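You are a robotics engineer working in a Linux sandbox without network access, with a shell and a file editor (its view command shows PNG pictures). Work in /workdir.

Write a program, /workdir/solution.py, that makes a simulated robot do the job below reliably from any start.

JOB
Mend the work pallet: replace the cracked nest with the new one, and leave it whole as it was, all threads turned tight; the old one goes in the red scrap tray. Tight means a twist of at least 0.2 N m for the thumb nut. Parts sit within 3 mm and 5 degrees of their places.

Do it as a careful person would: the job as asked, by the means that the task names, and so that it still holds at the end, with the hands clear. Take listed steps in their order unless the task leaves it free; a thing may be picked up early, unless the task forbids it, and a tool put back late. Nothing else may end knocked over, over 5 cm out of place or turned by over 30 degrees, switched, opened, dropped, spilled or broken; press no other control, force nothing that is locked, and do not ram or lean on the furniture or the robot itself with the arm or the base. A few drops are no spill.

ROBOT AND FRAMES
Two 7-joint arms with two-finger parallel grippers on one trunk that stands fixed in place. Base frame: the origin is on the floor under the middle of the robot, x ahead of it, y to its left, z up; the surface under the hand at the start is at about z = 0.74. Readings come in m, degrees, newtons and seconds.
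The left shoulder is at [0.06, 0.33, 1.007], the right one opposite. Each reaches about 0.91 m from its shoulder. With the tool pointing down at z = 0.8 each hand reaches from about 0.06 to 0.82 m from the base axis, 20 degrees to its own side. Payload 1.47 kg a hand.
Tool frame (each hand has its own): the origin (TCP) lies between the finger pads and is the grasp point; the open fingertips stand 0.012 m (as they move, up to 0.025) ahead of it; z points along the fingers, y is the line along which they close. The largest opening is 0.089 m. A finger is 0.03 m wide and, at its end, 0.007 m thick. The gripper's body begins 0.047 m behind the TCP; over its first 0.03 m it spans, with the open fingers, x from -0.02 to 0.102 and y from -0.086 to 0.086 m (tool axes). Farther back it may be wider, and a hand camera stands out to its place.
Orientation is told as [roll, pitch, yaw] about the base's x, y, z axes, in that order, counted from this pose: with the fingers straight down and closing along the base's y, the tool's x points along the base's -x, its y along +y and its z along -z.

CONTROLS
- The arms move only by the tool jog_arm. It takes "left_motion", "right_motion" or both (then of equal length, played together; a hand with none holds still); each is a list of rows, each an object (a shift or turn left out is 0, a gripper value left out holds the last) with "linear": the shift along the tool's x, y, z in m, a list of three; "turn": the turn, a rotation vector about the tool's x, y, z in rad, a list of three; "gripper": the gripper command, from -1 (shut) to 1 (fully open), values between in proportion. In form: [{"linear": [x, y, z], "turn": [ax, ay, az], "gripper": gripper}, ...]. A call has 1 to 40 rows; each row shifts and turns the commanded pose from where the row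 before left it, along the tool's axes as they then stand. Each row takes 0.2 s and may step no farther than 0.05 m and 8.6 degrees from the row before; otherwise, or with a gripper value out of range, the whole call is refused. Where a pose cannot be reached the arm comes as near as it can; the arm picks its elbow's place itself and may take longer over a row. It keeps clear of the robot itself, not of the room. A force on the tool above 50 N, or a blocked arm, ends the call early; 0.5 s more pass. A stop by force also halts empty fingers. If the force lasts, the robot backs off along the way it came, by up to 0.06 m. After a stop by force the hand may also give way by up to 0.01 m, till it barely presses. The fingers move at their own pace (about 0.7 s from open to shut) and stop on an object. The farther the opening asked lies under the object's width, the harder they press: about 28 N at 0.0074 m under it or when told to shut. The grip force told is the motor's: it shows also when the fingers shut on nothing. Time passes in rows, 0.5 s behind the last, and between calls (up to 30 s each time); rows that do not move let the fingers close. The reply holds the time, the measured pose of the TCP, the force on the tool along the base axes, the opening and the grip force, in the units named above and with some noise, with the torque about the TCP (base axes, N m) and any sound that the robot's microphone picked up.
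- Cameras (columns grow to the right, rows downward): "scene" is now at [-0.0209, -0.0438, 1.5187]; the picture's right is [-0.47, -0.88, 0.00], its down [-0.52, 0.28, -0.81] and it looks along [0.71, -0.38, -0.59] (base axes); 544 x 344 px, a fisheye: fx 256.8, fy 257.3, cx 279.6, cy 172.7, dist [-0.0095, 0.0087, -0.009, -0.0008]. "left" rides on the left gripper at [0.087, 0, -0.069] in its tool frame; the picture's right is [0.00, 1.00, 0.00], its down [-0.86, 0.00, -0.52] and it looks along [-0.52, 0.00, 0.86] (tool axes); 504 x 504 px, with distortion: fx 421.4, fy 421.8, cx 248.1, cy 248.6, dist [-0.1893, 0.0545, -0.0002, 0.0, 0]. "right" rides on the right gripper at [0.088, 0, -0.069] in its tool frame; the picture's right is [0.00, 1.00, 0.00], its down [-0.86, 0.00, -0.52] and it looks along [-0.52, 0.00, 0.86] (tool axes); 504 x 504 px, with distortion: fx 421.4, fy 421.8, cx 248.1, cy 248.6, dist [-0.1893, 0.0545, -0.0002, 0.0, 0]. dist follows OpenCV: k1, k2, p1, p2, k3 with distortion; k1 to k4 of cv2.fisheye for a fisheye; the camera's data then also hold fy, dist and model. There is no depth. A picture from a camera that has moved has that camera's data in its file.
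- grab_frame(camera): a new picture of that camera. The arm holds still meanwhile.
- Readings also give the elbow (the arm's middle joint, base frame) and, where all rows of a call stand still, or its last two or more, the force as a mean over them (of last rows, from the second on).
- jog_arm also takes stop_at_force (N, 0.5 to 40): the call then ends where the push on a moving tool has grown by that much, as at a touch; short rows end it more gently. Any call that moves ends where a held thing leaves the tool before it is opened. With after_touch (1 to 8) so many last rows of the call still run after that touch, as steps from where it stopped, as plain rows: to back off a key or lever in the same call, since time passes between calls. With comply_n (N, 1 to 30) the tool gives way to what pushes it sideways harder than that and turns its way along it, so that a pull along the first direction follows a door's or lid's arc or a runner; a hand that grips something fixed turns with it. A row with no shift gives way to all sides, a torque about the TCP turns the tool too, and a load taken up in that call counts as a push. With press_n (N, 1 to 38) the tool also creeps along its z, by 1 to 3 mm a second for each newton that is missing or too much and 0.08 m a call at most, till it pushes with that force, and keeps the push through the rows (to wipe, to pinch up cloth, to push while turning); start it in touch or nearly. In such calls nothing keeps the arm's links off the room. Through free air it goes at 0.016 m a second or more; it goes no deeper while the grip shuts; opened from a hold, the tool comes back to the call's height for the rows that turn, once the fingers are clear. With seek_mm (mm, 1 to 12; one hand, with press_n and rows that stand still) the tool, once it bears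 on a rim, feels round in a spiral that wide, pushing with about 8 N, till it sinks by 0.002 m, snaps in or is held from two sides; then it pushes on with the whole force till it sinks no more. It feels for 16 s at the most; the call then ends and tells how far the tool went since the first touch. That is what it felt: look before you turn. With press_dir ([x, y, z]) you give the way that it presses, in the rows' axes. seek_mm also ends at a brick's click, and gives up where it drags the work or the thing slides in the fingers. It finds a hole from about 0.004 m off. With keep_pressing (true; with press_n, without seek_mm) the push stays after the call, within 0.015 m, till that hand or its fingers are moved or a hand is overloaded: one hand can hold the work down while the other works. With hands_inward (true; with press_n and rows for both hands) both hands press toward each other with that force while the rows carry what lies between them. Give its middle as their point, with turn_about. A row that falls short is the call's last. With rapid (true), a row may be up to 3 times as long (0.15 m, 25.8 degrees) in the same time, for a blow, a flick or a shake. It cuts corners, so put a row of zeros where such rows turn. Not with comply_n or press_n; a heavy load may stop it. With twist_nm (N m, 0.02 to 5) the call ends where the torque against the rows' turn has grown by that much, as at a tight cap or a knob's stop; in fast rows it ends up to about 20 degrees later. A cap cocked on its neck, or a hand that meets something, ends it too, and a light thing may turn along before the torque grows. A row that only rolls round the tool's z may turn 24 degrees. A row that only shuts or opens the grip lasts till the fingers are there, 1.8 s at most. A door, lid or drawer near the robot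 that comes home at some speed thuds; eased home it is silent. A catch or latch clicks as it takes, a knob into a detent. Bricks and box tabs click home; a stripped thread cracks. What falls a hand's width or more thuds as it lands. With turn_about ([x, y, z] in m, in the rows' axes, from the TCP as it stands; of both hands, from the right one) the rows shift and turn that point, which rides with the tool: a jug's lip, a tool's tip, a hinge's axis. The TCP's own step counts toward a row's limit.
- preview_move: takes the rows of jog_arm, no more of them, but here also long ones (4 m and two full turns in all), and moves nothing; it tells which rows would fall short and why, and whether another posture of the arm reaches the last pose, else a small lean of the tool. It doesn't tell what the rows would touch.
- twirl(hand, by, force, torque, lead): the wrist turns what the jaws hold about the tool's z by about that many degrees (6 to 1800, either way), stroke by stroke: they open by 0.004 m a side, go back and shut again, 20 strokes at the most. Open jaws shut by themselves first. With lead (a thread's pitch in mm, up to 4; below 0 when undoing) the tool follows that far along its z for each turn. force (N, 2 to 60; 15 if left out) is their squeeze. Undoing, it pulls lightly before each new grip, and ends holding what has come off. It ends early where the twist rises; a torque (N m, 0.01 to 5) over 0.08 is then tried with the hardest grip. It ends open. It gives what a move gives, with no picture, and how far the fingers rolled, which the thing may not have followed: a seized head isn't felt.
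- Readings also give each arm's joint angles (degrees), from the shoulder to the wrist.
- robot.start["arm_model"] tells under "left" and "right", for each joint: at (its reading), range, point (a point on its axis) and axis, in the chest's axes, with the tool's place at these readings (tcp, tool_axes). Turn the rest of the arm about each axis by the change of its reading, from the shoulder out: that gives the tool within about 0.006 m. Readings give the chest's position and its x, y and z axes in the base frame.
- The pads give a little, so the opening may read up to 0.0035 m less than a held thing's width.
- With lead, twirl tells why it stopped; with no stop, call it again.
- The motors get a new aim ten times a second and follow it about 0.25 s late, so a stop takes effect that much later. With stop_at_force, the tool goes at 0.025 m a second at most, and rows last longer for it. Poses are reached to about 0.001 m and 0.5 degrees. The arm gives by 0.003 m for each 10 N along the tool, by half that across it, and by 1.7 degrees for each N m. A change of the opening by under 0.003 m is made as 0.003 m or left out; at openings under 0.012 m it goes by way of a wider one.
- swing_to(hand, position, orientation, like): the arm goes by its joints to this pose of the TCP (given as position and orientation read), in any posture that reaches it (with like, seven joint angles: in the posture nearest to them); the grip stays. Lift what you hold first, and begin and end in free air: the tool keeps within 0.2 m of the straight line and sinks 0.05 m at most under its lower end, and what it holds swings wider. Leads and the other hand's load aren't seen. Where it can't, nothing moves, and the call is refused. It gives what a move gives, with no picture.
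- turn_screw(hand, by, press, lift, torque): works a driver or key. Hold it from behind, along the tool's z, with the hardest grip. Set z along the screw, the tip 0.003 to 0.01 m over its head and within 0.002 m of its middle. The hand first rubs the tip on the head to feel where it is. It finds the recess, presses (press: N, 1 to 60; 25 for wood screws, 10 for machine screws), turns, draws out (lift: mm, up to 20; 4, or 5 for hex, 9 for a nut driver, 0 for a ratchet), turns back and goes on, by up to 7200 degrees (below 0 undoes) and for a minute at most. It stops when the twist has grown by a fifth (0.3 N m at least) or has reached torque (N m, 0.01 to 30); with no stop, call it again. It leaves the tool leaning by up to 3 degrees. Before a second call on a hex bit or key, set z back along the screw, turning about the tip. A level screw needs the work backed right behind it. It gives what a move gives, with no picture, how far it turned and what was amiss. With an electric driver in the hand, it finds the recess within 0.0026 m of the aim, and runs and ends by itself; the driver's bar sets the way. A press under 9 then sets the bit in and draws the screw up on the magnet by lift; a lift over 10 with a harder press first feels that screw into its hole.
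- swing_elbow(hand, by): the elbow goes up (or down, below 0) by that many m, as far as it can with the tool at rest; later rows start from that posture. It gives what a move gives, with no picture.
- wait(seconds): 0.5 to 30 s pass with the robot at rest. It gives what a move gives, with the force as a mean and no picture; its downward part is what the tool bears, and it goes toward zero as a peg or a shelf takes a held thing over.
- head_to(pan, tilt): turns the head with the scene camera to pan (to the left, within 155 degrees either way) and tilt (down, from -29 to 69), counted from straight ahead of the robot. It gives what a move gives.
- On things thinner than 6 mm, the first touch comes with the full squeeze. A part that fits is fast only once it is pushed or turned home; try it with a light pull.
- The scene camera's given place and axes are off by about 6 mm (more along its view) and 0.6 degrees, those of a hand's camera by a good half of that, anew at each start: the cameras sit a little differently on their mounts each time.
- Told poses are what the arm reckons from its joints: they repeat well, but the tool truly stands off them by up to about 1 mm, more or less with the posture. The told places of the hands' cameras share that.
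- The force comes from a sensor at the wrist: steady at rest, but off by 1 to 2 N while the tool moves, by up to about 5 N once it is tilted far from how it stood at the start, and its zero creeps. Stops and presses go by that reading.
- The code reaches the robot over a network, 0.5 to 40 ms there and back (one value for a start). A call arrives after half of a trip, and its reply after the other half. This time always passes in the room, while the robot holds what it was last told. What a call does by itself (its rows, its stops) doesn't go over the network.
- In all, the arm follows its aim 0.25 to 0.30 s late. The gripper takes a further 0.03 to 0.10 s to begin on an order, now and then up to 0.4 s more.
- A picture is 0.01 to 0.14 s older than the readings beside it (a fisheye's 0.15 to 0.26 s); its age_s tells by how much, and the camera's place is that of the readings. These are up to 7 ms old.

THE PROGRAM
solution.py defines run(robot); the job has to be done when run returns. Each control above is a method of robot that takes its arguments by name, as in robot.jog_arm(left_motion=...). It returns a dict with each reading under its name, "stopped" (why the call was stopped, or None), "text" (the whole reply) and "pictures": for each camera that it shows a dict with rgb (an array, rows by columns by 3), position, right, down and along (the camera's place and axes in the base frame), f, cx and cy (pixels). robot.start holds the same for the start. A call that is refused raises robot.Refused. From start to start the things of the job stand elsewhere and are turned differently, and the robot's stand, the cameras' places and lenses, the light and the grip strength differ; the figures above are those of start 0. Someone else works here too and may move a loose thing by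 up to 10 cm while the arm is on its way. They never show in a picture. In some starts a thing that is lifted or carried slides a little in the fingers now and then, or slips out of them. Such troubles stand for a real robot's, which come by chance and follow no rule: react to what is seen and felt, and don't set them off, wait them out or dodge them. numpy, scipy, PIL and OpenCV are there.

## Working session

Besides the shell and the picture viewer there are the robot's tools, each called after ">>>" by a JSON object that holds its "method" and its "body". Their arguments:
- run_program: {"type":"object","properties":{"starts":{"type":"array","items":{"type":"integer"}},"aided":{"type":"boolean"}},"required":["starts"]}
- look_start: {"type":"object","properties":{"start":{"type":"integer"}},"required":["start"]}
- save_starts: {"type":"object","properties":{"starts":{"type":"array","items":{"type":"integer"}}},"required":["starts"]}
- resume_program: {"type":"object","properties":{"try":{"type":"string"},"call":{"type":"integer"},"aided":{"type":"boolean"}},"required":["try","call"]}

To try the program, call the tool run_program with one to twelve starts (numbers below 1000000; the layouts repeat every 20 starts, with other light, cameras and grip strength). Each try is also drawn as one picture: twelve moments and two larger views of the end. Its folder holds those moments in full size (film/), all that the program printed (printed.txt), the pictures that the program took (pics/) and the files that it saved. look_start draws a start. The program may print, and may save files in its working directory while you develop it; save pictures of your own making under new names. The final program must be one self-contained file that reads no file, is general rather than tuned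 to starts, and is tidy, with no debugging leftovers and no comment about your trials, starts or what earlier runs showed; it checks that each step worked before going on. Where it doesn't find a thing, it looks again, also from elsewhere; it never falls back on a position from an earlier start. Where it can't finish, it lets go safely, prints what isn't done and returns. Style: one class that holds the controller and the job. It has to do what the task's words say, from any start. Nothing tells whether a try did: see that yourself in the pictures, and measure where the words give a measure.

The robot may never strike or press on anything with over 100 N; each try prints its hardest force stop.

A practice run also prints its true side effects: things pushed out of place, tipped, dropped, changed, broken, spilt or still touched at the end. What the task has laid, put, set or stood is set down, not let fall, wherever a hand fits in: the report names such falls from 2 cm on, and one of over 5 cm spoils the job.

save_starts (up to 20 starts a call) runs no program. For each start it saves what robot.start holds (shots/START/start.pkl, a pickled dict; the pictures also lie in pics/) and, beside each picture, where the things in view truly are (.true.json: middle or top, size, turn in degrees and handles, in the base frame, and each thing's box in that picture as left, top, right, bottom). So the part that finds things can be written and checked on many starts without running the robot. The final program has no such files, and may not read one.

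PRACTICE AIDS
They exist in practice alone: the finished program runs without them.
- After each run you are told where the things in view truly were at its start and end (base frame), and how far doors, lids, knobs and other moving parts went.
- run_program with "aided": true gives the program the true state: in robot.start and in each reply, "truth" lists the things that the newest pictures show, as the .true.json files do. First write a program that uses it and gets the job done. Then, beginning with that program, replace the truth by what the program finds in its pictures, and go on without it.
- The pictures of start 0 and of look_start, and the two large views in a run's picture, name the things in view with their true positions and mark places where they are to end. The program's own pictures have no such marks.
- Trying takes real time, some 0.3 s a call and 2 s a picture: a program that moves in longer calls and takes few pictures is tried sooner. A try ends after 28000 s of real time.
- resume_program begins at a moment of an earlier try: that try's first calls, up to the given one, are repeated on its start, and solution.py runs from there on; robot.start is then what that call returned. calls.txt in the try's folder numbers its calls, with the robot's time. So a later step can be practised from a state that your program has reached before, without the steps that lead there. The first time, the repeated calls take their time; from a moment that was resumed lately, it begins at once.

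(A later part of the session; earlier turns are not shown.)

```bash
cd /workdir; cat dev/p3_find.py; cp solution.py dev/final_026.py
```

```text
    # ----------------------------------------------------------- finding things

    def seat(self, name, lift=0.0):
        return self.pose((SEATS[name][0] * MM, 0, SEATS[name][1] * MM + lift))

    def place(self, name):
        if name == self.held:
            return self.tool() @ self.in_hand
        if name in self.mounted:
            return self.loose[PALLET] @ self.mounted[name]
        return self.loose[name]

    def middle(self, name, pose=None):
        pose = self.place(name) if pose is None else pose
        return self.apply(pose, UP * self.shapes[name]["height"] / 2)

    def others(self, name, pose=None):
        """All other parts as bodies; with a pose for the pallet, its parts ride along."""
        pallet = pose if name == PALLET and pose is not None else self.loose.get(PALLET)
        return [(TRAY_WALLS if other == TRAY else self.shapes[other]["solids"],
                 pallet @ self.mounted[other] if other in self.mounted else self.place(other))
                for other in (*self.loose, *self.mounted, self.held) if other not in (name, None)]

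    def top_view(self, view, image, centre, half, step):
        """The image laid on the level plane through centre: cell places, values, visibility."""
        ticks = np.arange(-half, half + step / 2, step)
        x, y = np.meshgrid(ticks, ticks)
        grid = np.stack([x, y, 0 * x], -1) + centre
        pixels = self.project(view, grid)
        covered = self.sample(self.silhouette(view, view["fingers"]), pixels) > 0
        return grid, self.sample(image, pixels), self.inside(view, pixels) & ~covered

    def pattern_guesses(self, view, name, foot):
        """Likely poses of the pallet (dark strips, light round them) or of the frame (edges)."""
        overview = view["camera"] == "scene"
        step, half = (4 * MM, 0.6) if overview else (2 * MM, 0.3)
        top = foot + DRAWINGS[name]["boxes"][0][3] * MM
        centre = self.on_plane(view, (view["cx"], view["cy"]), top)[0]
        blurred = cv2.GaussianBlur(view["light"], (0, 0), 0.3 if overview else 1.0)
        grid, light, seen = self.top_view(view, blurred, centre, half, step)
        if name == PALLET:
            layers = [np.clip((0.55 - light) * 6, -1, 1) * seen]
        else:
            slope = np.gradient(np.log(light + 0.05), axis=1) \
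                + 1j * np.gradient(np.log(light + 0.05), axis=0)
            grain = slope ** 2 / (np.abs(slope) ** 2 + 0.025 ** 2) * seen
            layers = [grain.real, grain.imag]
        ticks = np.arange(-round(0.1 / step), round(0.1 / step) + 1) * step / MM
        x, y = np.meshgrid(ticks, ticks)
        turns, scores = np.arange(0, 180, 4), []
        for turn in np.radians(turns):
            u = np.abs(x * np.cos(turn) + y * np.sin(turn))
            v = np.abs(y * np.cos(turn) - x * np.sin(turn))
            scores.append(sum(cv2.filter2D(np.float32(layer), -1, np.float32(kernel),
                                           borderType=cv2.BORDER_CONSTANT)
                              for layer, kernel in zip(layers, self.pattern(name, u, v, turn))))
        best, which = np.max(scores, 0), np.argmax(scores, 0)
        peaks = np.argwhere((best == ndimage.maximum_filter(best, 9)) & (best > 0.2))
        peaks = sorted(map(tuple, peaks), key=lambda cell: -best[cell])
        return [self.pose((*grid[cell][:2], foot), self.spin(turns[which[cell]])) for cell in peaks]

    @staticmethod
    def pattern(name, u, v, turn):
        """The kernels for pattern_guesses; u and v are mm from the part's middle."""
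        length, width = DRAWINGS[name]["boxes"][0][:2]
        if name == PALLET:
            beyond = np.maximum(u - length, v - width)
            strips, rim = (beyond < 0) & (v > width - 20), (beyond > 2) & (beyond < 16)
            return [strips / strips.sum() / 2 - rim / rim.sum() / 2]
        lines = 0
        for a, b in ((length, width), DRAWINGS[name]["rects"][0][:2]):
            lines = lines + np.exp(-((u - a) / 2) ** 2) * (v < b) \
                - np.exp(-((v - b) / 2) ** 2) * (u < a) * b / a
        lines = lines / np.abs(lines).sum()
        return [lines * np.cos(2 * turn), lines * np.sin(2 * turn)]

    def patches(self, view, name):
        """The mask of a part's colour, without the fingers and without a nut's twin."""
        mask = view["colour"][name] & ~self.silhouette(view, view["fingers"])
        for twin in set(NUTS) - {name} if name in NUTS else ():
            drawn = self.silhouette(view, [(self.shapes[twin]["solids"], self.place(twin))])
            mask &= ~ndimage.binary_dilation(drawn, iterations=3)
        return ndimage.binary_opening(ndimage.binary_fill_holes(ndimage.binary_closing(mask)))

    def blob_guesses(self, view, name, foot):
        """Likely poses of a coloured part: those whose outline covers a patch of its colour."""
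        shape = self.shapes[name]
        covered = self.silhouette(view, view["fingers"])
        labels, _ = ndimage.label(self.patches(view, name))
        rated = []
        for label in 1 + np.argsort(-np.bincount(labels.ravel())[1:])[:24]:
            blob = labels == label
            level = foot + shape["height"] / 2
            centre = self.on_plane(view, np.argwhere(blob).mean(0)[::-1], level)[0]
            for turn in [0] if name in NUTS else range(0, 180, 10):
                pose = self.pose((*centre[:2], foot), self.spin(turn))
                drawn = self.silhouette(view, [(shape["solids"], pose)]) & ~covered
                if not 0.25 * drawn.sum() < blob.sum() < 2.5 * drawn.sum():
                    break
                pose[:3, 3] += centre - self.on_plane(view, np.argwhere(drawn).mean(0)[::-1], level)[0]
                drawn = self.silhouette(view, [(shape["solids"], pose)]) & ~covered
                rated.append(((drawn & blob).sum() / (drawn | blob).sum(), pose))
        return [pose for overlap, pose in sorted(rated, key=lambda pair: -pair[0]) if overlap > 0.3]

    def guesses(self, view, name):
        finder = self.pattern_guesses if name in (PALLET, FRAME) else self.blob_guesses
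        return [pose for pose in finder(view, name, self.table) if self.on_bench(pose[:3, 3])][:4]

    def on_bench(self, point):
        """Whether a part can be there: not in the leaflet's pictures, and not at another workplace."""
        near = min(self.stretch(hand, point) for hand in SIDES) < 0.78 and abs(point[1]) < 0.6
        return near and self.gap_to([(LEAFLET_SLAB, self.leaflet)], point) > 0

    def rate(self, view, name, guess, freedom=None, **options):
        """Fit a part near a guess; gives the pose and a rating from its edges and its colour."""
        if freedom is None:
            freedom = (0.01, 0.01, 0 if self.hand in self.felt_table else 0.005,
                       0, 0, 0 if name in NUTS else 0.2)
        options.setdefault("reaches", (18, 10, 6, 3, 2))
        pose, rating = self.fit([view], name, guess, freedom, self.others(name, guess), **options)
        if name in view["colour"]:
            rows, columns = np.nonzero(self.silhouette(view, [(self.shapes[name]["solids"], pose)]))
            if len(rows) < 50:
                return pose, 0.0
            level = pose[2, 3] + self.shapes[name]["solids"][0][2][2] * 2 if name == PALLET \
                else self.middle(name, pose)[2] + 0.3 * self.shapes[name]["height"]
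            rows, columns = rows[::7], columns[::7]
            points = self.on_plane(view, np.c_[columns, rows], level)
            bare = ~self.hidden(self.eye(view)[:3, 3], points,
                                self.others(name, pose) + view["fingers"])
            coloured = view["colour"][name] | (view["glare"] & (name in NUTS))
            share = coloured[rows, columns][bare].sum() / max(bare.sum(), 1)
            rating = share if name == TRAY else rating * min(1.0, share / 0.6)
        return pose, rating

    def spot(self, view, name):
        """Find a part in a view, where it was or elsewhere, and note its place."""
        if name in self.mounted:
            if not self.spot(view, PALLET):
                return False
            freedom = (0.3 * MM, 0.3 * MM, 5 * MM, 0, 0, 0) if name in NUTS else None
            pose, rating = self.rate(view, name, self.place(name), freedom, reaches=(8, 5, 3, 2))
            if rating > 0.45:
                self.mounted[name] = np.linalg.inv(self.loose[PALLET]) @ pose
            return rating > 0.45
        rated = [self.rate(view, name, self.loose[name])]
        if rated[0][1] < 0.75 or name == TRAY:
            elsewhere = [self.rate(view, name, guess) for guess in self.guesses(view, name)]
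            rated += [pair for pair in elsewhere if name == PALLET or not self.overlaps(name, pair[0])]
        pose, rating = max(rated, key=lambda pair: pair[1])
        if rating > 0.55:
            self.loose[name] = pose
        return rating > 0.55

    def overlaps(self, name, pose):
        """Whether the part would stand inside the table or another part."""
        points = self.apply(pose, self.shapes[name]["points"]) + 0.007 * UP
        return points[:, 2].min() < self.table or (self.gap_to(self.others(name), points) == 0).mean() > 0.1

    def look(self, target, distance, slack=35):
        """A picture of the target from that far, with the fingers pointing down."""
        tool = self.pose(rotation=self.attitude(self.wrist_yaw(target, slack)))
        tool[:3, 3] = target - self.apply(tool @ self.mount[self.hand], UP * distance)
        self.travel(self.in_the_clear(tool), exact=False)
        return self.snap()

    def in_reach(self, point):
        return 0.17 < self.stretch(self.hand, point) < 0.74 and self.on_bench(point)

    def wide_views(self, name):
        """Views of a part's last known place, of what the head camera shows like it, and round about."""
        last = np.r_[self.middle(name)[:2], self.table + 0.02]
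        if self.in_reach(last):
            yield self.look(last, 0.38)
        self.rest()
        targets = [guess[:3, 3] + 0.02 * UP for guess in self.guesses(self.snap("scene"), name)]
        targets += [last + (x, y, 0) for x in (-0.12, 0.04) for y in (0, 0.2, -0.2)]
        for target in filter(self.in_reach, targets):
            yield self.look(target, 0.38)

    def locate(self, name):
        """Search for an upright part with the empty hand's camera till it is seen from close by."""
        def seen_close():
            for _ in range(3):
                target = self.middle(name)
                if not self.in_reach(target) or not self.spot(self.look(target, 0.24), name):
                    break
                if np.linalg.norm(self.middle(name) - target) < 0.03:
                    return True
            return False

        if not seen_close() and not any(self.spot(view, name) and seen_close()
                                        for view in self.wide_views(name)):
            raise RuntimeError(f"the {name} was not found")

    def spot_below(self, name):
        """A view that shows what the held part is to go on, taken from higher up if need be."""
        for _ in range(3):
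            view = self.snap()
            if self.spot(view, name):
                return view
            self.move(self.raised(self.aim[self.hand], 0.05))
        raise RuntimeError(f"the {name} is not seen under the {self.held}")

    def outline_gauge(self, view, name, centre):
        """A coloured part's corners, and a measure of how their extents differ from its patch's."""
        labels, count = ndimage.label(self.patches(view, name))
        blobs = [np.argwhere(labels == label + 1)[:, ::-1] for label in range(count)]
        blob = max(blobs, default=np.zeros((1, 2)), key=lambda pixels: len(pixels) * np.exp(
            -np.linalg.norm(pixels.mean(0) - self.project(view, centre)) / 80))
        extents = (blob @ COMPASS).max(0)

        def misses(pixels):
            return np.abs((pixels @ COMPASS).max(1) - extents)

        return np.vstack([self.corners(solid)[::3 if solid[0] else 1]
                          for solid in self.shapes[name]["solids"][:2]]), misses

    def edge_gauge(self, view, name):
        """Pairs of points along a part's top, and a measure of how far they lie from like edges."""
        level = cv2.GaussianBlur(np.log(view["light"] + 0.1), (0, 0), 0.8) * 500
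        dx, dy = (cv2.Sobel(np.float32(level), -1, *order) for order in ((1, 0), (0, 1)))
        edges = cv2.Canny(np.int16(dx), np.int16(dy), 35, 90, L2gradient=True) > 0
        distance = np.array([ndimage.distance_transform_edt(
            ~edges | (np.abs(dx * x + dy * y) > 0.25 * np.hypot(dx, dy))) for x, y in COMPASS.T[:12]])

        def misses(pixels):
            here, ahead = np.split(pixels, 2, 1)
            way = np.round(np.arctan2(*(ahead - here).T[::-1]).T * 12 / np.pi).astype(int) % 12
            cell = np.clip(np.round(here).astype(int), 0, np.array(edges.shape[::-1]) - 1)
            return distance[way, cell[..., 1], cell[..., 0]]

        shape = self.shapes[name]
        top = np.flatnonzero(np.isclose(shape["points"][:, 2], shape["height"]))[::5]
        return np.vstack([shape["points"][top], (shape["points"] + shape["tangents"] * MM)[top]]), misses

    @staticmethod
    def evolve(misfit, mean, spread):
        """The values near mean with the least misfit, by differential evolution."""
        random = np.random.default_rng(0)
        genes = mean + spread * random.normal(size=(2000, len(mean)))
        for size, reach in ((100, 20), (60, 12), (30, 6)):
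            genes = genes[np.argsort(misfit(genes, reach))[:size]]
            cost = misfit(genes, reach)
            for _ in range(20):
                good, one, other = (genes[random.choice(np.argsort(cost)[:among], size)]
                                    for among in (size // 5, size, size))
                tried = genes + (good - genes + one - other) * random.uniform(0.2, 0.9, (size, 1))
                gain = np.maximum(cost - misfit(tried, reach), 0)
                genes, cost = np.where(gain[:, None] > 0, tried, genes), cost - gain
        return genes[cost.argmin()]

    def tumbled_guesses(self, views, name, centre):
        """For each rough attitude, the pose near centre that best explains the views."""
        gauges = [(view, *(self.edge_gauge(view, name) if name == FRAME
                           else self.outline_gauge(view, name, centre))) for view in views]
        middle, others = self.middle(name, np.eye(4)), self.others(name)
        probes = self.shapes[name]["points"][::20] - middle

        def turns(genes):
            return (Rotation.from_euler("zyx", genes[..., 3:], degrees=True) * rough).as_matrix()

        def misfit(genes, reach):
            rotations, places = turns(genes).transpose(0, 2, 1), genes[:, None, :3]
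            sunk = self.gap_to(others, probes @ rotations + places + 0.003 * UP) == 0
            return 3 * reach * sunk.mean(1) + sum(
                np.minimum(misses(self.project(view, (points - middle) @ rotations + places)), reach).mean(1)
                for view, points, misses in gauges)

        for angles in [(0, 0, yaw) for yaw in range(0, 180, 20)] if name == FRAME else WAYS_UP:
            rough = Rotation.from_euler("xyz", angles, degrees=True)
            best = self.evolve(misfit, np.r_[centre, 0, 0, 0],
                               np.array([0.025, 0.025, 0.015, 8 if name == FRAME else 110, 17, 17]))
            yield self.pose(best[:3] - turns(best) @ middle, turns(best))

    def fit_tumbled(self, views, name, centre):
        best = (None, 0.0)
        for pose in (*self.guesses(views[0], name)[:2], *self.tumbled_guesses(views, name, centre)):
            for reaches in ((8, 6, 4), (4, 3, 2)):
                pose, rating = self.fit(views, name, pose, [4 * MM] * 3 + [0.1] * 3, self.others(name),
                                        reaches=reaches)
            in_all = all(self.inside(view, self.project(view, self.middle(name, pose))) for view in views)
            if rating > best[1] and in_all and not self.overlaps(name, pose):
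                best = pose, rating
        return best

    def pin_down(self, name):
        """Find a part that may lie anyhow and on anything, by views from three sides."""
        def likely_places():
            yield self.place(name)
            for view in self.wide_views(name):
                yield from self.guesses(view, name)[:1]

        for place in likely_places():
            centre = np.r_[self.middle(name, place)[:2], self.table + 0.025]
            for _ in range(3):
                self.use_hand_at(centre)
                if not self.in_reach(centre):
                    break
                views = [self.look(centre, 0.25, slack) for slack in (20, 80, 140)]
                pose, rating = self.fit_tumbled(views, name, centre)
                if rating < 0.55:
                    break
                if rating > 0.72 and np.linalg.norm((self.middle(name, pose) - centre)[:2]) < 0.04:
                    return pose
                centre = self.middle(name, pose)
        raise RuntimeError(f"the {name} was not found")

    def clearance(self, view, centre, half):
        """For cells of the table round centre, the distance to anything that isn't bare table."""
        step = 4 * MM
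        blurred = cv2.GaussianBlur(view["light"], (0, 0), 0.5 if view["camera"] == "scene" else 2)
        grid, light, seen = self.top_view(view, blurred, np.r_[centre[:2], self.table], half, step)
        level = np.log(light + 0.05)
        detail = np.abs(ndimage.gaussian_filter(level, 0.7) - ndimage.gaussian_filter(level, 1.8))
        busy, _ = ndimage.label((detail > 0.025) | (light < 0.35) | ~seen, np.ones((3, 3)))
        busy = (busy > 0) & (np.bincount(busy.ravel())[busy] > 8)
        return grid, ndimage.distance_transform_edt(np.pad(~busy, 1))[1:-1, 1:-1] * step

    def map_table(self, view):
        """Note the bare stretch of table that the pallet stands on."""
        centre = self.middle(PALLET)
        grid, room = self.clearance(view, centre, 0.44)
        areas, _ = ndimage.label(room > 0.014)
        near = areas[(np.linalg.norm((grid - centre)[..., :2], axis=-1) < 0.12) & (areas > 0)]
        if not len(near):
            raise RuntimeError("no bare table is seen round the pallet")
        self.free_grid = grid
        self.free_room = room * (areas == np.bincount(near).argmax())

    def find_leaflet(self, view):
        """Note where the leaflet stands: a light, leaning sheet with print on it."""
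        across, up = (grid.ravel() for grid in np.meshgrid(np.linspace(-1, 1, 15), np.linspace(-1, 1, 11)))
        rim = np.maximum(np.abs(across), np.abs(up)) == 1
        level = np.log(view["light"] + 0.05)
        printed = cv2.blur(np.minimum(np.abs(level - cv2.GaussianBlur(level, (0, 0), 2)), 0.08), (9, 9))
        leaning = self.spin(LEAFLET_LEAN, "y")

        def pixels(genes, margin):
            sheet = np.c_[0 * up, across * (LEAFLET_WIDTH / 2 + margin),
                          LEAFLET_HEIGHT / 2 + up * (LEAFLET_HEIGHT / 2 + margin)] @ leaning.T
            foot = np.c_[genes[:, :2], np.full(len(genes), self.table)]
            return self.project(view, sheet @ self.spin(-genes[:, 2:]) + foot[:, None])

        def misfit(genes, reach):
            within, beyond = (self.sample(level, pixels(genes, side * reach * MM)[:, rim])
                              for side in (-1, 1))
            return -np.clip(within - beyond, -0.05, 0.1).mean(1) \
                - 3 * self.sample(printed, pixels(genes, -0.02)).mean(1)

        best = self.evolve(misfit, np.r_[self.middle(PALLET)[:2] + (0.2, 0), 0], np.array([0.08, 0.15, 15]))
        if misfit(best[None], 6)[0] < -0.16:
            self.leaflet = self.pose((*best[:2], self.table), self.spin(best[2]) @ leaning)

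    def free_spot(self, name):
        """The handiest place on the bare table with room for the part and the fingers."""
        grid = self.free_grid
        bodies = [*self.others(name), (LEAFLET_SLAB, self.leaflet)]
        room = np.minimum(self.free_room, self.gap_to(bodies, grid)) - 0.04
        if name == FRAME:
            end = self.loose[PALLET][1::-1, 0] * 0.042 / (grid[0, 1, 0] - grid[0, 0, 0])
            room = np.min([ndimage.shift(room, side * end, order=0, cval=-1) for side in (-1, 0, 1)], 0)
        cramped = np.maximum((0.035 if name == FRAME else 0.025) - room, 0)
        stretch = self.stretch(self.hand, grid)
        offset = grid - self.middle(PALLET)
        cost = np.linalg.norm(offset, axis=-1) + np.maximum(offset[..., 0], 0) + 0.2 * stretch \
            + 400 * cramped ** 2 + 3 * np.maximum(0.34 - stretch, 0)
        cost[(room < 0) | (stretch < 0.28) | (stretch > 0.62)] = np.inf
        if not np.isfinite(cost).any():
            raise RuntimeError(f"there is no room on the table for the {name}")
        return np.r_[grid.reshape(-1, 3)[cost.argmin(), :2], self.table]

    def rule_out(self, spot):
        distance = np.linalg.norm((self.free_grid - spot)[..., :2], axis=-1)
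        self.free_room = np.minimum(self.free_room, distance)
```

```bash
cd /workdir; python3 -c "
from PIL import Image
import glob
fs=['runs/026_start110/pics/%d_left.png'%n for n in (399,401,403,405,408)]
im=Image.new('RGB',(504*3,504*2))
for i,f in enumerate(fs): im.paste(Image.open(f),((i%3)*504,(i//3)*504))
im.save('/tmp/a.png')"; tail -30 runs/026_start110/calls.txt | cut -c1-260
```

```text
337 610.1 s jog_arm
338 610.2 s grab_frame
339 612.6 s jog_arm
340 612.6 s grab_frame
341 615.9 s jog_arm
342 618.3 s jog_arm
343 618.3 s grab_frame
344 620.6 s jog_arm
345 622.1 s jog_arm
346 623.3 s jog_arm
347 627.0 s jog_arm
348 630.7 s swing_to
349 631.8 s jog_arm
350 634.6 s swing_to
351 636.5 s jog_arm
352 636.6 s grab_frame
353 638.0 s jog_arm
354 638.1 s grab_frame
355 640.5 s jog_arm
356 640.5 s grab_frame
357 643.0 s jog_arm
358 643.0 s grab_frame
359 646.4 s jog_arm
360 648.8 s jog_arm
361 648.8 s grab_frame
362 651.1 s jog_arm
363 652.5 s jog_arm
364 653.7 s jog_arm
365 657.5 s jog_arm
366 661.1 s swing_to
```

View /tmp/a.png

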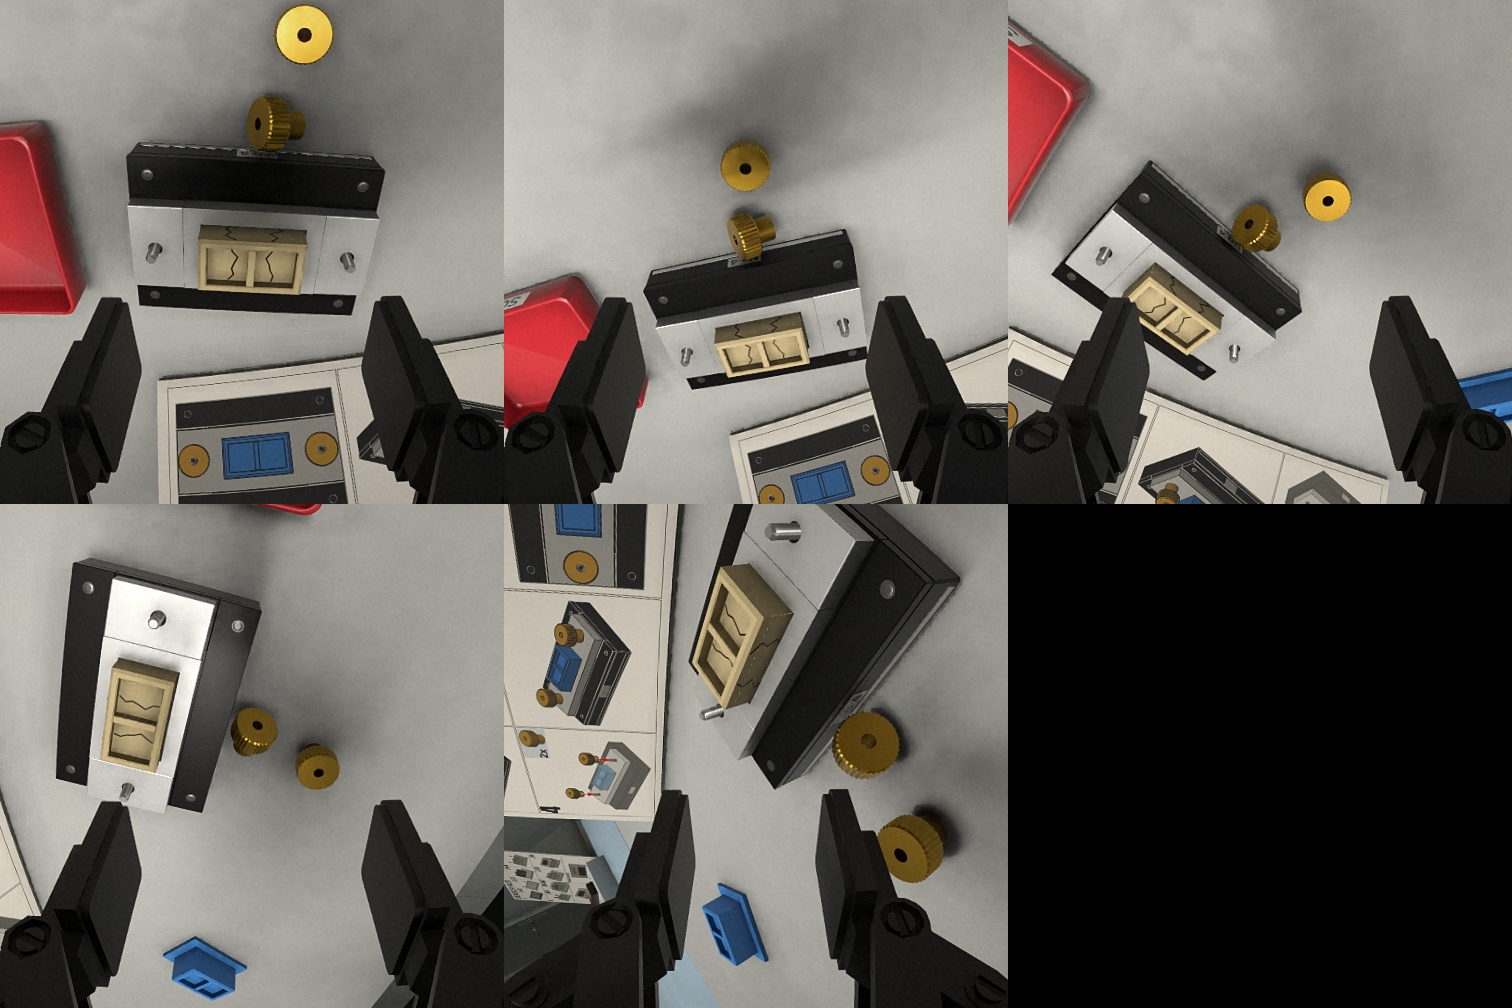

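```bash
cd /workdir; cat dev/p1_geom.py | sed -n 1,145p; cat dev/dbg.py; cat dev/rec.sh
```

```text
    # ---------------------------------------------------------------- geometry

    @staticmethod
    def pose(position=(0, 0, 0), rotation=None):
        matrix = np.eye(4)
        matrix[:3, 3] = position
        if rotation is not None:
            matrix[:3, :3] = rotation
        return matrix

    @staticmethod
    def spin(degrees, axis="z"):
        return Rotation.from_euler(axis, degrees, degrees=True).as_matrix()

    @staticmethod
    def attitude(yaw, pitch=0.0, roll=0.0):
        """The tool's axes; a pitch above zero lifts its camera side."""
        return Rotation.from_euler("xyz", (roll, pitch, yaw), degrees=True).as_matrix() @ FINGERS_DOWN

    @staticmethod
    def apply(pose, points):
        return np.asarray(points) @ pose[:3, :3].T + pose[:3, 3]

    @staticmethod
    def local(pose, points):
        return (np.asarray(points) - pose[:3, 3]) @ pose[:3, :3]

    @staticmethod
    def heading(vector):
        return float(np.degrees(np.arctan2(vector[1], vector[0])))

    @staticmethod
    def wrap(angle, about=0.0, period=180.0):
        return (angle - about + period / 2) % period - period / 2 + about

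    @staticmethod
    def lean(pose):
        return float(np.degrees(np.arccos(np.clip(pose[2, 2], -1, 1))))

    @staticmethod
    def difference(first, second):
        """The shift and the turn from one pose to another, in the first one's axes."""
        change = np.linalg.inv(first) @ second
        return np.r_[change[:3, 3], Rotation.from_matrix(change[:3, :3]).as_rotvec()]

    def close(self, first, second, distance, degrees):
        change = self.difference(first, second)
        return np.linalg.norm(change[:3]) < distance and np.linalg.norm(change[3:]) < np.radians(degrees)

    def nudged(self, pose, step, axes):
        """The pose shifted by step[:3] and turned by step[3:] about the frame `axes`."""
        change = self.pose(step[:3], Rotation.from_rotvec(step[3:]).as_matrix())
        return axes @ change @ np.linalg.inv(axes) @ pose

    @staticmethod
    def build(boxes=(), drums=(), rects=(), rings=()):
        """Turn a drawing into solids and into points with tangents along its edges."""
        solids = [(False, (0, 0, (lo + hi) / 2), (x, y, (hi - lo) / 2)) for x, y, lo, hi in boxes]
        solids += [(True, (x, 0, (lo + hi) / 2), (r, r, (hi - lo) / 2)) for x, r, lo, hi in drums]
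        signs = [(1, 1), (-1, 1), (-1, -1), (1, -1)]
        samples = []

        def line(a, b, drawn):
            a, b = np.array(a, float), np.array(b, float)
            length = np.linalg.norm(b - a)
            for part in np.linspace(1.5, length - 1.5, int(length // 2)) if length > 4 else ():
                samples.append([*(a + (b - a) * part / length), *((b - a) / length), drawn])

        def rect(x, y, z, drawn):
            for (a, b), (c, d) in zip(signs, signs[1:] + signs[:1]):
                line((a * x, b * y, z), (c * x, d * y, z), drawn)

        def ring(x, y, radius, z, drawn):
            for angle in np.linspace(0, 2 * np.pi, 4 * max(4, int(radius)), endpoint=False):
                c, s = np.cos(angle), np.sin(angle)
                samples.append([x + radius * c, y + radius * s, z, -s, c, 0, drawn])

        for x, y, lo, hi in boxes:
            rect(x, y, lo, False)
            rect(x, y, hi, False)
            for a, b in signs:
                line((a * x, b * y, lo), (a * x, b * y, hi), False)
        for x, radius, lo, hi in drums:
            ring(x, 0, radius, lo, False)
            ring(x, 0, radius, hi, False)
        for item in rects:
            rect(*item, True)
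        for item in rings:
            ring(*item, True)
        samples = np.array(samples)
        return dict(solids=[(drum, np.array(c) * MM, np.array(h) * MM) for drum, c, h in solids],
                    points=samples[:, :3] * MM, tangents=samples[:, 3:6], drawn=samples[:, 6] > 0,
                    height=samples[:, 2].max() * MM)

    @staticmethod
    def corners(solid):
        drum, centre, half = solid
        angles = np.radians(np.arange(0, 360, 10) if drum else np.arange(45, 360, 90))
        rim = np.stack([np.cos(angles), np.sin(angles)], 1) * (1 if drum else np.sqrt(2))
        return centre + half * np.vstack([np.c_[rim, np.full(len(rim), z)] for z in (-1, 1)])

    def outlines(self, bodies):
        """The corners of each solid of the bodies (solids, pose)."""
        return [self.apply(pose, self.corners(solid)) for solids, pose in bodies for solid in solids]

    def gap_to(self, bodies, points):
        """The distance from each point to the nearest of the bodies."""
        return np.min([np.linalg.norm(np.maximum(np.abs(self.local(pose, points) - centre) - half, 0),
                                      axis=-1) for solids, pose in bodies for _, centre, half in solids], 0)

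    def hidden(self, eye, points, bodies):
        """Which points lie behind or in one of the bodies, seen from the eye."""
        result = np.zeros(len(points), bool)
        for solids, pose in bodies:
            origin = self.local(pose, eye)
            rays = self.local(pose, points) - origin + 1e-12
            for drum, centre, half in solids:
                start, inner = origin - centre, half - 0.25 * MM
                a, b = (-inner - start) / rays, (inner - start) / rays
                enter, leave = np.minimum(a, b).max(1), np.maximum(a, b).min(1)
                if drum:
                    square = (rays[:, :2] ** 2).sum(1)
                    middle = -(rays[:, :2] @ start[:2]) / square
                    root = middle ** 2 - (start[:2] @ start[:2] - inner[0] ** 2) / square
                    root = np.sqrt(np.maximum(root, 0))
                    enter, leave = np.maximum(enter, middle - root), np.minimum(leave, middle + root)
                result |= (enter < leave) & (enter < 1) & (leave > 0)
        return result

    @staticmethod
    def tip(width):
        return float(np.interp(width / MM, *TIP_REACH)) * MM

    def finger_solids(self, width, spare=0.0):
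        """Boxes in the tool frame that cover the two fingers, drawn that much farther apart."""
        solids = []
        for wide, inner, outer, front, back in ((16, -0.7, 8.5, -1, 60), (16, 5, 17, 17, 60),
                                                (20, 2, 45, 36, 70)):
            for side in (-1, 1):
                centre = (0, side * ((width + spare) / MM + inner + outer) / 2,
                          self.tip(width) / MM - (front + back) / 2)
                half = (wide, (outer - inner) / 2, (back - front) / 2)
                solids.append((False, np.array(centre) * MM, np.array(half) * MM))
        return solids



# ------------------------------ development wrapper
import pickle, time, copy, builtins
LOG=open('log.txt','w',buffering=1) if __name__!='sol' else None
def note(*a): builtins.print(*a,file=LOG)
def print(*a): builtins.print(*a); note(*a)
def show(P): return str(np.round(P[:3,3]*1000,1).tolist())+str(np.round(Rotation.from_matrix(P[:3,:3]).as_euler('xyz',degrees=True),1).tolist())
STATE=('hand','aim','mount','mount_error','felt_table','loose','mounted','held','in_hand','sight_bias','free_grid','free_room')
class Proxy:
    def __init__(s,r): s.r=r; s.n=0; s.start=r.start; s.Refused=r.Refused; s.truth=None; s.pic=None; s.seen={}
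    def __getattr__(s,k):
        f=getattr(s.r,k)
        def g(**a):
            rep=f(**a); s.n+=1
            if rep.get('truth'):
                s.truth=rep['truth']
                for o in s.truth:
                    if 'centre' in o and any(w in o['name'] for w in('number','tray','leaflet')):
                        now=np.r_[np.array(o['centre'][:2])*1000,o['yaw']]; old=s.seen.setdefault(o['name'],now)
                        if np.abs(now-old).max()>1.5: note(f'  #{s.n} MOVED',o['name'],np.round(now-old),len(a.get('left_motion',a.get('right_motion',[]))),[x for x in a if 'motion' not in x]); s.seen[o['name']]=now
            if k=='grab_frame': s.pic=rep['pictures']
            ex={k2:v for k2,v in rep.items() if k2 not in s.start and not any(w in k2 for w in('allow','taken','truth','mean force','stopped','still press'))}
            if ex or (rep['stopped'] and 'as much as was asked' not in rep['stopped']): note(f'  #{s.n}',k,str(rep['stopped'])[:110],str(ex)[:260])
            return rep
        return g
class Debug(PalletMender):
    def log(s,*a): note(f"#{s.robot.n} t{s.reading['clock']:.0f}",*a)
    def state(s): return {k:copy.deepcopy(v) for k,v in s.__dict__.items() if k not in('robot','reading','shapes')}
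    def true(s,name):
        key={PALLET:'number',TRAY:'tray',NUTS[0]:'thumb',NUTS[1]:'thumb'}.get(name,name)
        return [(o['centre'][:2],o['foot_top_z'][0],o['yaw'],o['tilt']) for o in s.robot.truth or [] if key in o['name'] and 'centre' in o] or ''
    def snap(s,camera=None):
        v=super().snap(camera)
        pickle.dump(dict(camera=v['camera'],pictures=s.robot.pic,state=s.state(),reading={k:x for k,x in s.reading.items() if k not in('pictures',)},truth=s.robot.truth),open(f'v{s.robot.n:03d}.pkl','wb'))
        v['n']=s.robot.n; return v
    def rate(s,view,name,*a,**k):
        r=super().rate(view,name,*a,**k); s.__dict__.setdefault('rs',[]).append(round(float(r[1]),2)); s.lastfit=r[0]; return r
    def pop(s): r=s.__dict__.get('rs',[]); s.rs=[]; return r
    def spot(s,view,name):
        r=super().spot(view,name); s.log('spot',name,r,s.pop(),show(s.mounted.get(name,s.place(name))),s.true(name)); return r
    def check_held(s,view):
        try: return super().check_held(view)
        finally: s.log('held',s.held,s.pop(),show(s.in_hand),s.true(s.held))
    def take_up(s,name,*a):
        super().take_up(name,*a); s.log('took',name,s.pop(),show(s.in_hand),'bias',show(s.sight_bias),'w',s.width,s.reading[s.hand+'_finger_force'])
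    def sits_home(s,view,name,lift=0.0):
        r=super().sits_home(view,name,lift); s.log('home',name,r,s.pop(),show(np.linalg.inv(s.loose[PALLET]@s.seat(name,lift))@s.lastfit),s.true(name)); return r
    def calibrate(s):
        super().calibrate(); s.log('calibrated',s.hand,show(s.mount_error[s.hand]),s.table,s.pop(),show(s.loose[PALLET]))
    def feel(s,target,force,step=0.003):
        rows=s.rows_between(s.aim[s.hand],target,step)
        if s.held and s.drops>0 and len(rows)>2 and RNG.random()<DROP/3:
            s.drops-=1; i=RNG.integers(1,len(rows)); s.log('DROP in feel',s.held,i,len(rows))
            s.jog(rows[:i],stop_at_force=force); raise RuntimeError(f"the {s.let_go()} was dropped (feel)")
        r=super().feel(target,force,step)
        if r: s.log('  touch',np.round((s.tool()-target)[:3,3]*1000,1))
        return r
    def jog(s,rows,**o):
        r=super().jog(rows,**o); h=s.hand; R=s.reading
        if o.get('keep_pressing'): s.__dict__.setdefault('tw',[]).append(round(R[h+'_moment'][2]*100)); s.__dict__.setdefault('zs',[]).append(R[h+'_position'][2]); s.ff=R[h+'_finger_force']
        elif 'press_n' in o: s.log('  jog',len(rows),list(o.values()),r,R[h+'_position'],R[h+'_orientation'][2],'F',R[h+'_contact_force'],'Mz',R[h+'_moment'][2],'w',s.width)
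        return r
    def twist_home(s,name):
        s.tw=[]; s.zs=[]; r=super().twist_home(name); s.log('twist',round(r,3),s.tw,'sunk',round((s.zs[0]-s.zs[-1])*1000,1),'grip',s.ff); return r
    def wrench(s):
        r=super().wrench(); s.log('  wrench',r); return r
    def steps_left(s):
        out=[]
        for text,step,*a in super().steps_left():
            def f(*a,step=step):
                s.stepno=getattr(s,'stepno',-1)+1
                s.log('=== STEP',s.stepno,step.__name__,a,'cpu',round(time.process_time(),1)); pickle.dump(s.state(),open(f'step{s.stepno}.pkl','wb'))
                return step(*a)
            out.append((text,f,*a))
        return out
    def stroke(s,name,sense,*a,**k):
        r=super().stroke(name,sense,*a,**k); s.__dict__.setdefault('dz',[]).append(round((s.tool()[2,3]-s.over_stud(name,0)[2,3])*1000,1))
        if r: s.log('  resisted',sense,a,s.reading[s.hand+'_moment'][2],round(s.thread_left(name)*1000,1))
        return r
    def spin_nut(s,*a):
        s.dz=[]; r=super().spin_nut(*a); s.log('  spun',r,[float(x) for x in s.dz]); return r
    def fit(s,views,*a,**k):
        r=super().fit(views,*a,**k)
        if len(views)==3 and 'calibrate' not in k: s.__dict__.setdefault('rs',[]).append(round(float(r[1]),2))
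        return r
    def tumbled_guesses(s,views,name,centre):
        t=time.process_time(); r=list(super().tumbled_guesses(views,name,centre)); s.log('SEARCH',repr(name),[v['n'] for v in views],centre.round(4).tolist(),'before',s.pop(),'cpu',round(time.process_time()-t,1)); return r
    def settled(s,name,pose):
        p=pose.copy(); r=super().settled(name,pose); s.log('SETTLED',name,r,'mounted' if name in s.mounted else '',s.pop(),np.round(s.middle(name,p)*1000).tolist(),'lean',round(s.lean(p)),s.true(name)); return r
    def best_grasp(s,name):
        r=super().best_grasp(name)
        if name in s.loose and (s.lean(s.loose[name])>1 or s.crowding(*r,name)>60 or not 0.02<r[1]<0.053): s.log('  grasp',s.angles(r[0]).round(),r[1],'crowd',round(s.crowding(*r,name)),'strain',round(s.strain(r[0])),show(np.linalg.inv(r[0])@s.loose[name]))
        return r
    def set_down(s,position,yaw):
        r=super().set_down(position,yaw); s.log('  set_down',r,s.angles(s.tool()).round(),s.reading[s.hand+'_joint angles']); return r
    def move(s,*path,**k):
        if s.held and len(path)>3 and s.drops>0 and RNG.random()<DROP:
            s.drops-=1; near=np.array([np.linalg.norm((p-s.loose[PALLET])[:2,3])<0.12 for p in path])*3+1.
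            i=RNG.choice(len(path),p=near/near.sum()); rows=[]
            for a,b in zip((s.aim[s.hand],*path),path[:i+2]): rows+=s.rows_between(a,b,0.016)
            rows[-1].update(s.opening(s.width+0.008)); name=s.held; s.log('DROP',name,i,len(path))
            s.jog(rows); raise RuntimeError(f"the {s.let_go()} was dropped")
        return super().move(*path,**k)
    drops=0
RNG=np.random.default_rng(); DROP=0
SKIP=0; RESUME=None; CALL=0
def run(robot):
    d=Debug(Proxy(robot)) if RESUME is None else Debug.__new__(Debug)
    if RESUME is not None:
        d.robot=Proxy(robot); d.robot.n=CALL; d.reading=dict(robot.start); d.shapes={n:d.build(**x) for n,x in DRAWINGS.items()}
        st=pickle.loads(RESUME); d.robot.start=dict(st.pop('_start'),**robot.start); d.reading=dict(d.robot.start); d.__dict__.update(st); d.stepno-=1
    d.run()
#!/bin/bash
# compact recovery log
grep -h "SEARCH\|SETTLED\|Mishap\|grasp\|STEP\|stopped\|set_down" runs/$1/log.txt | sed -e 's/ thumb nut/N/g; s/cracked nest/OLD/g; s/new nest/NEW/g; s/clamp frame/FR/g; s/ t[0-9]* / /; s/before .* cpu/cpu/; s/, /,/g; s/\.0\([],]\)/\1/g; s/; the commanded.*//' | cut -c1-${2:-170}
```

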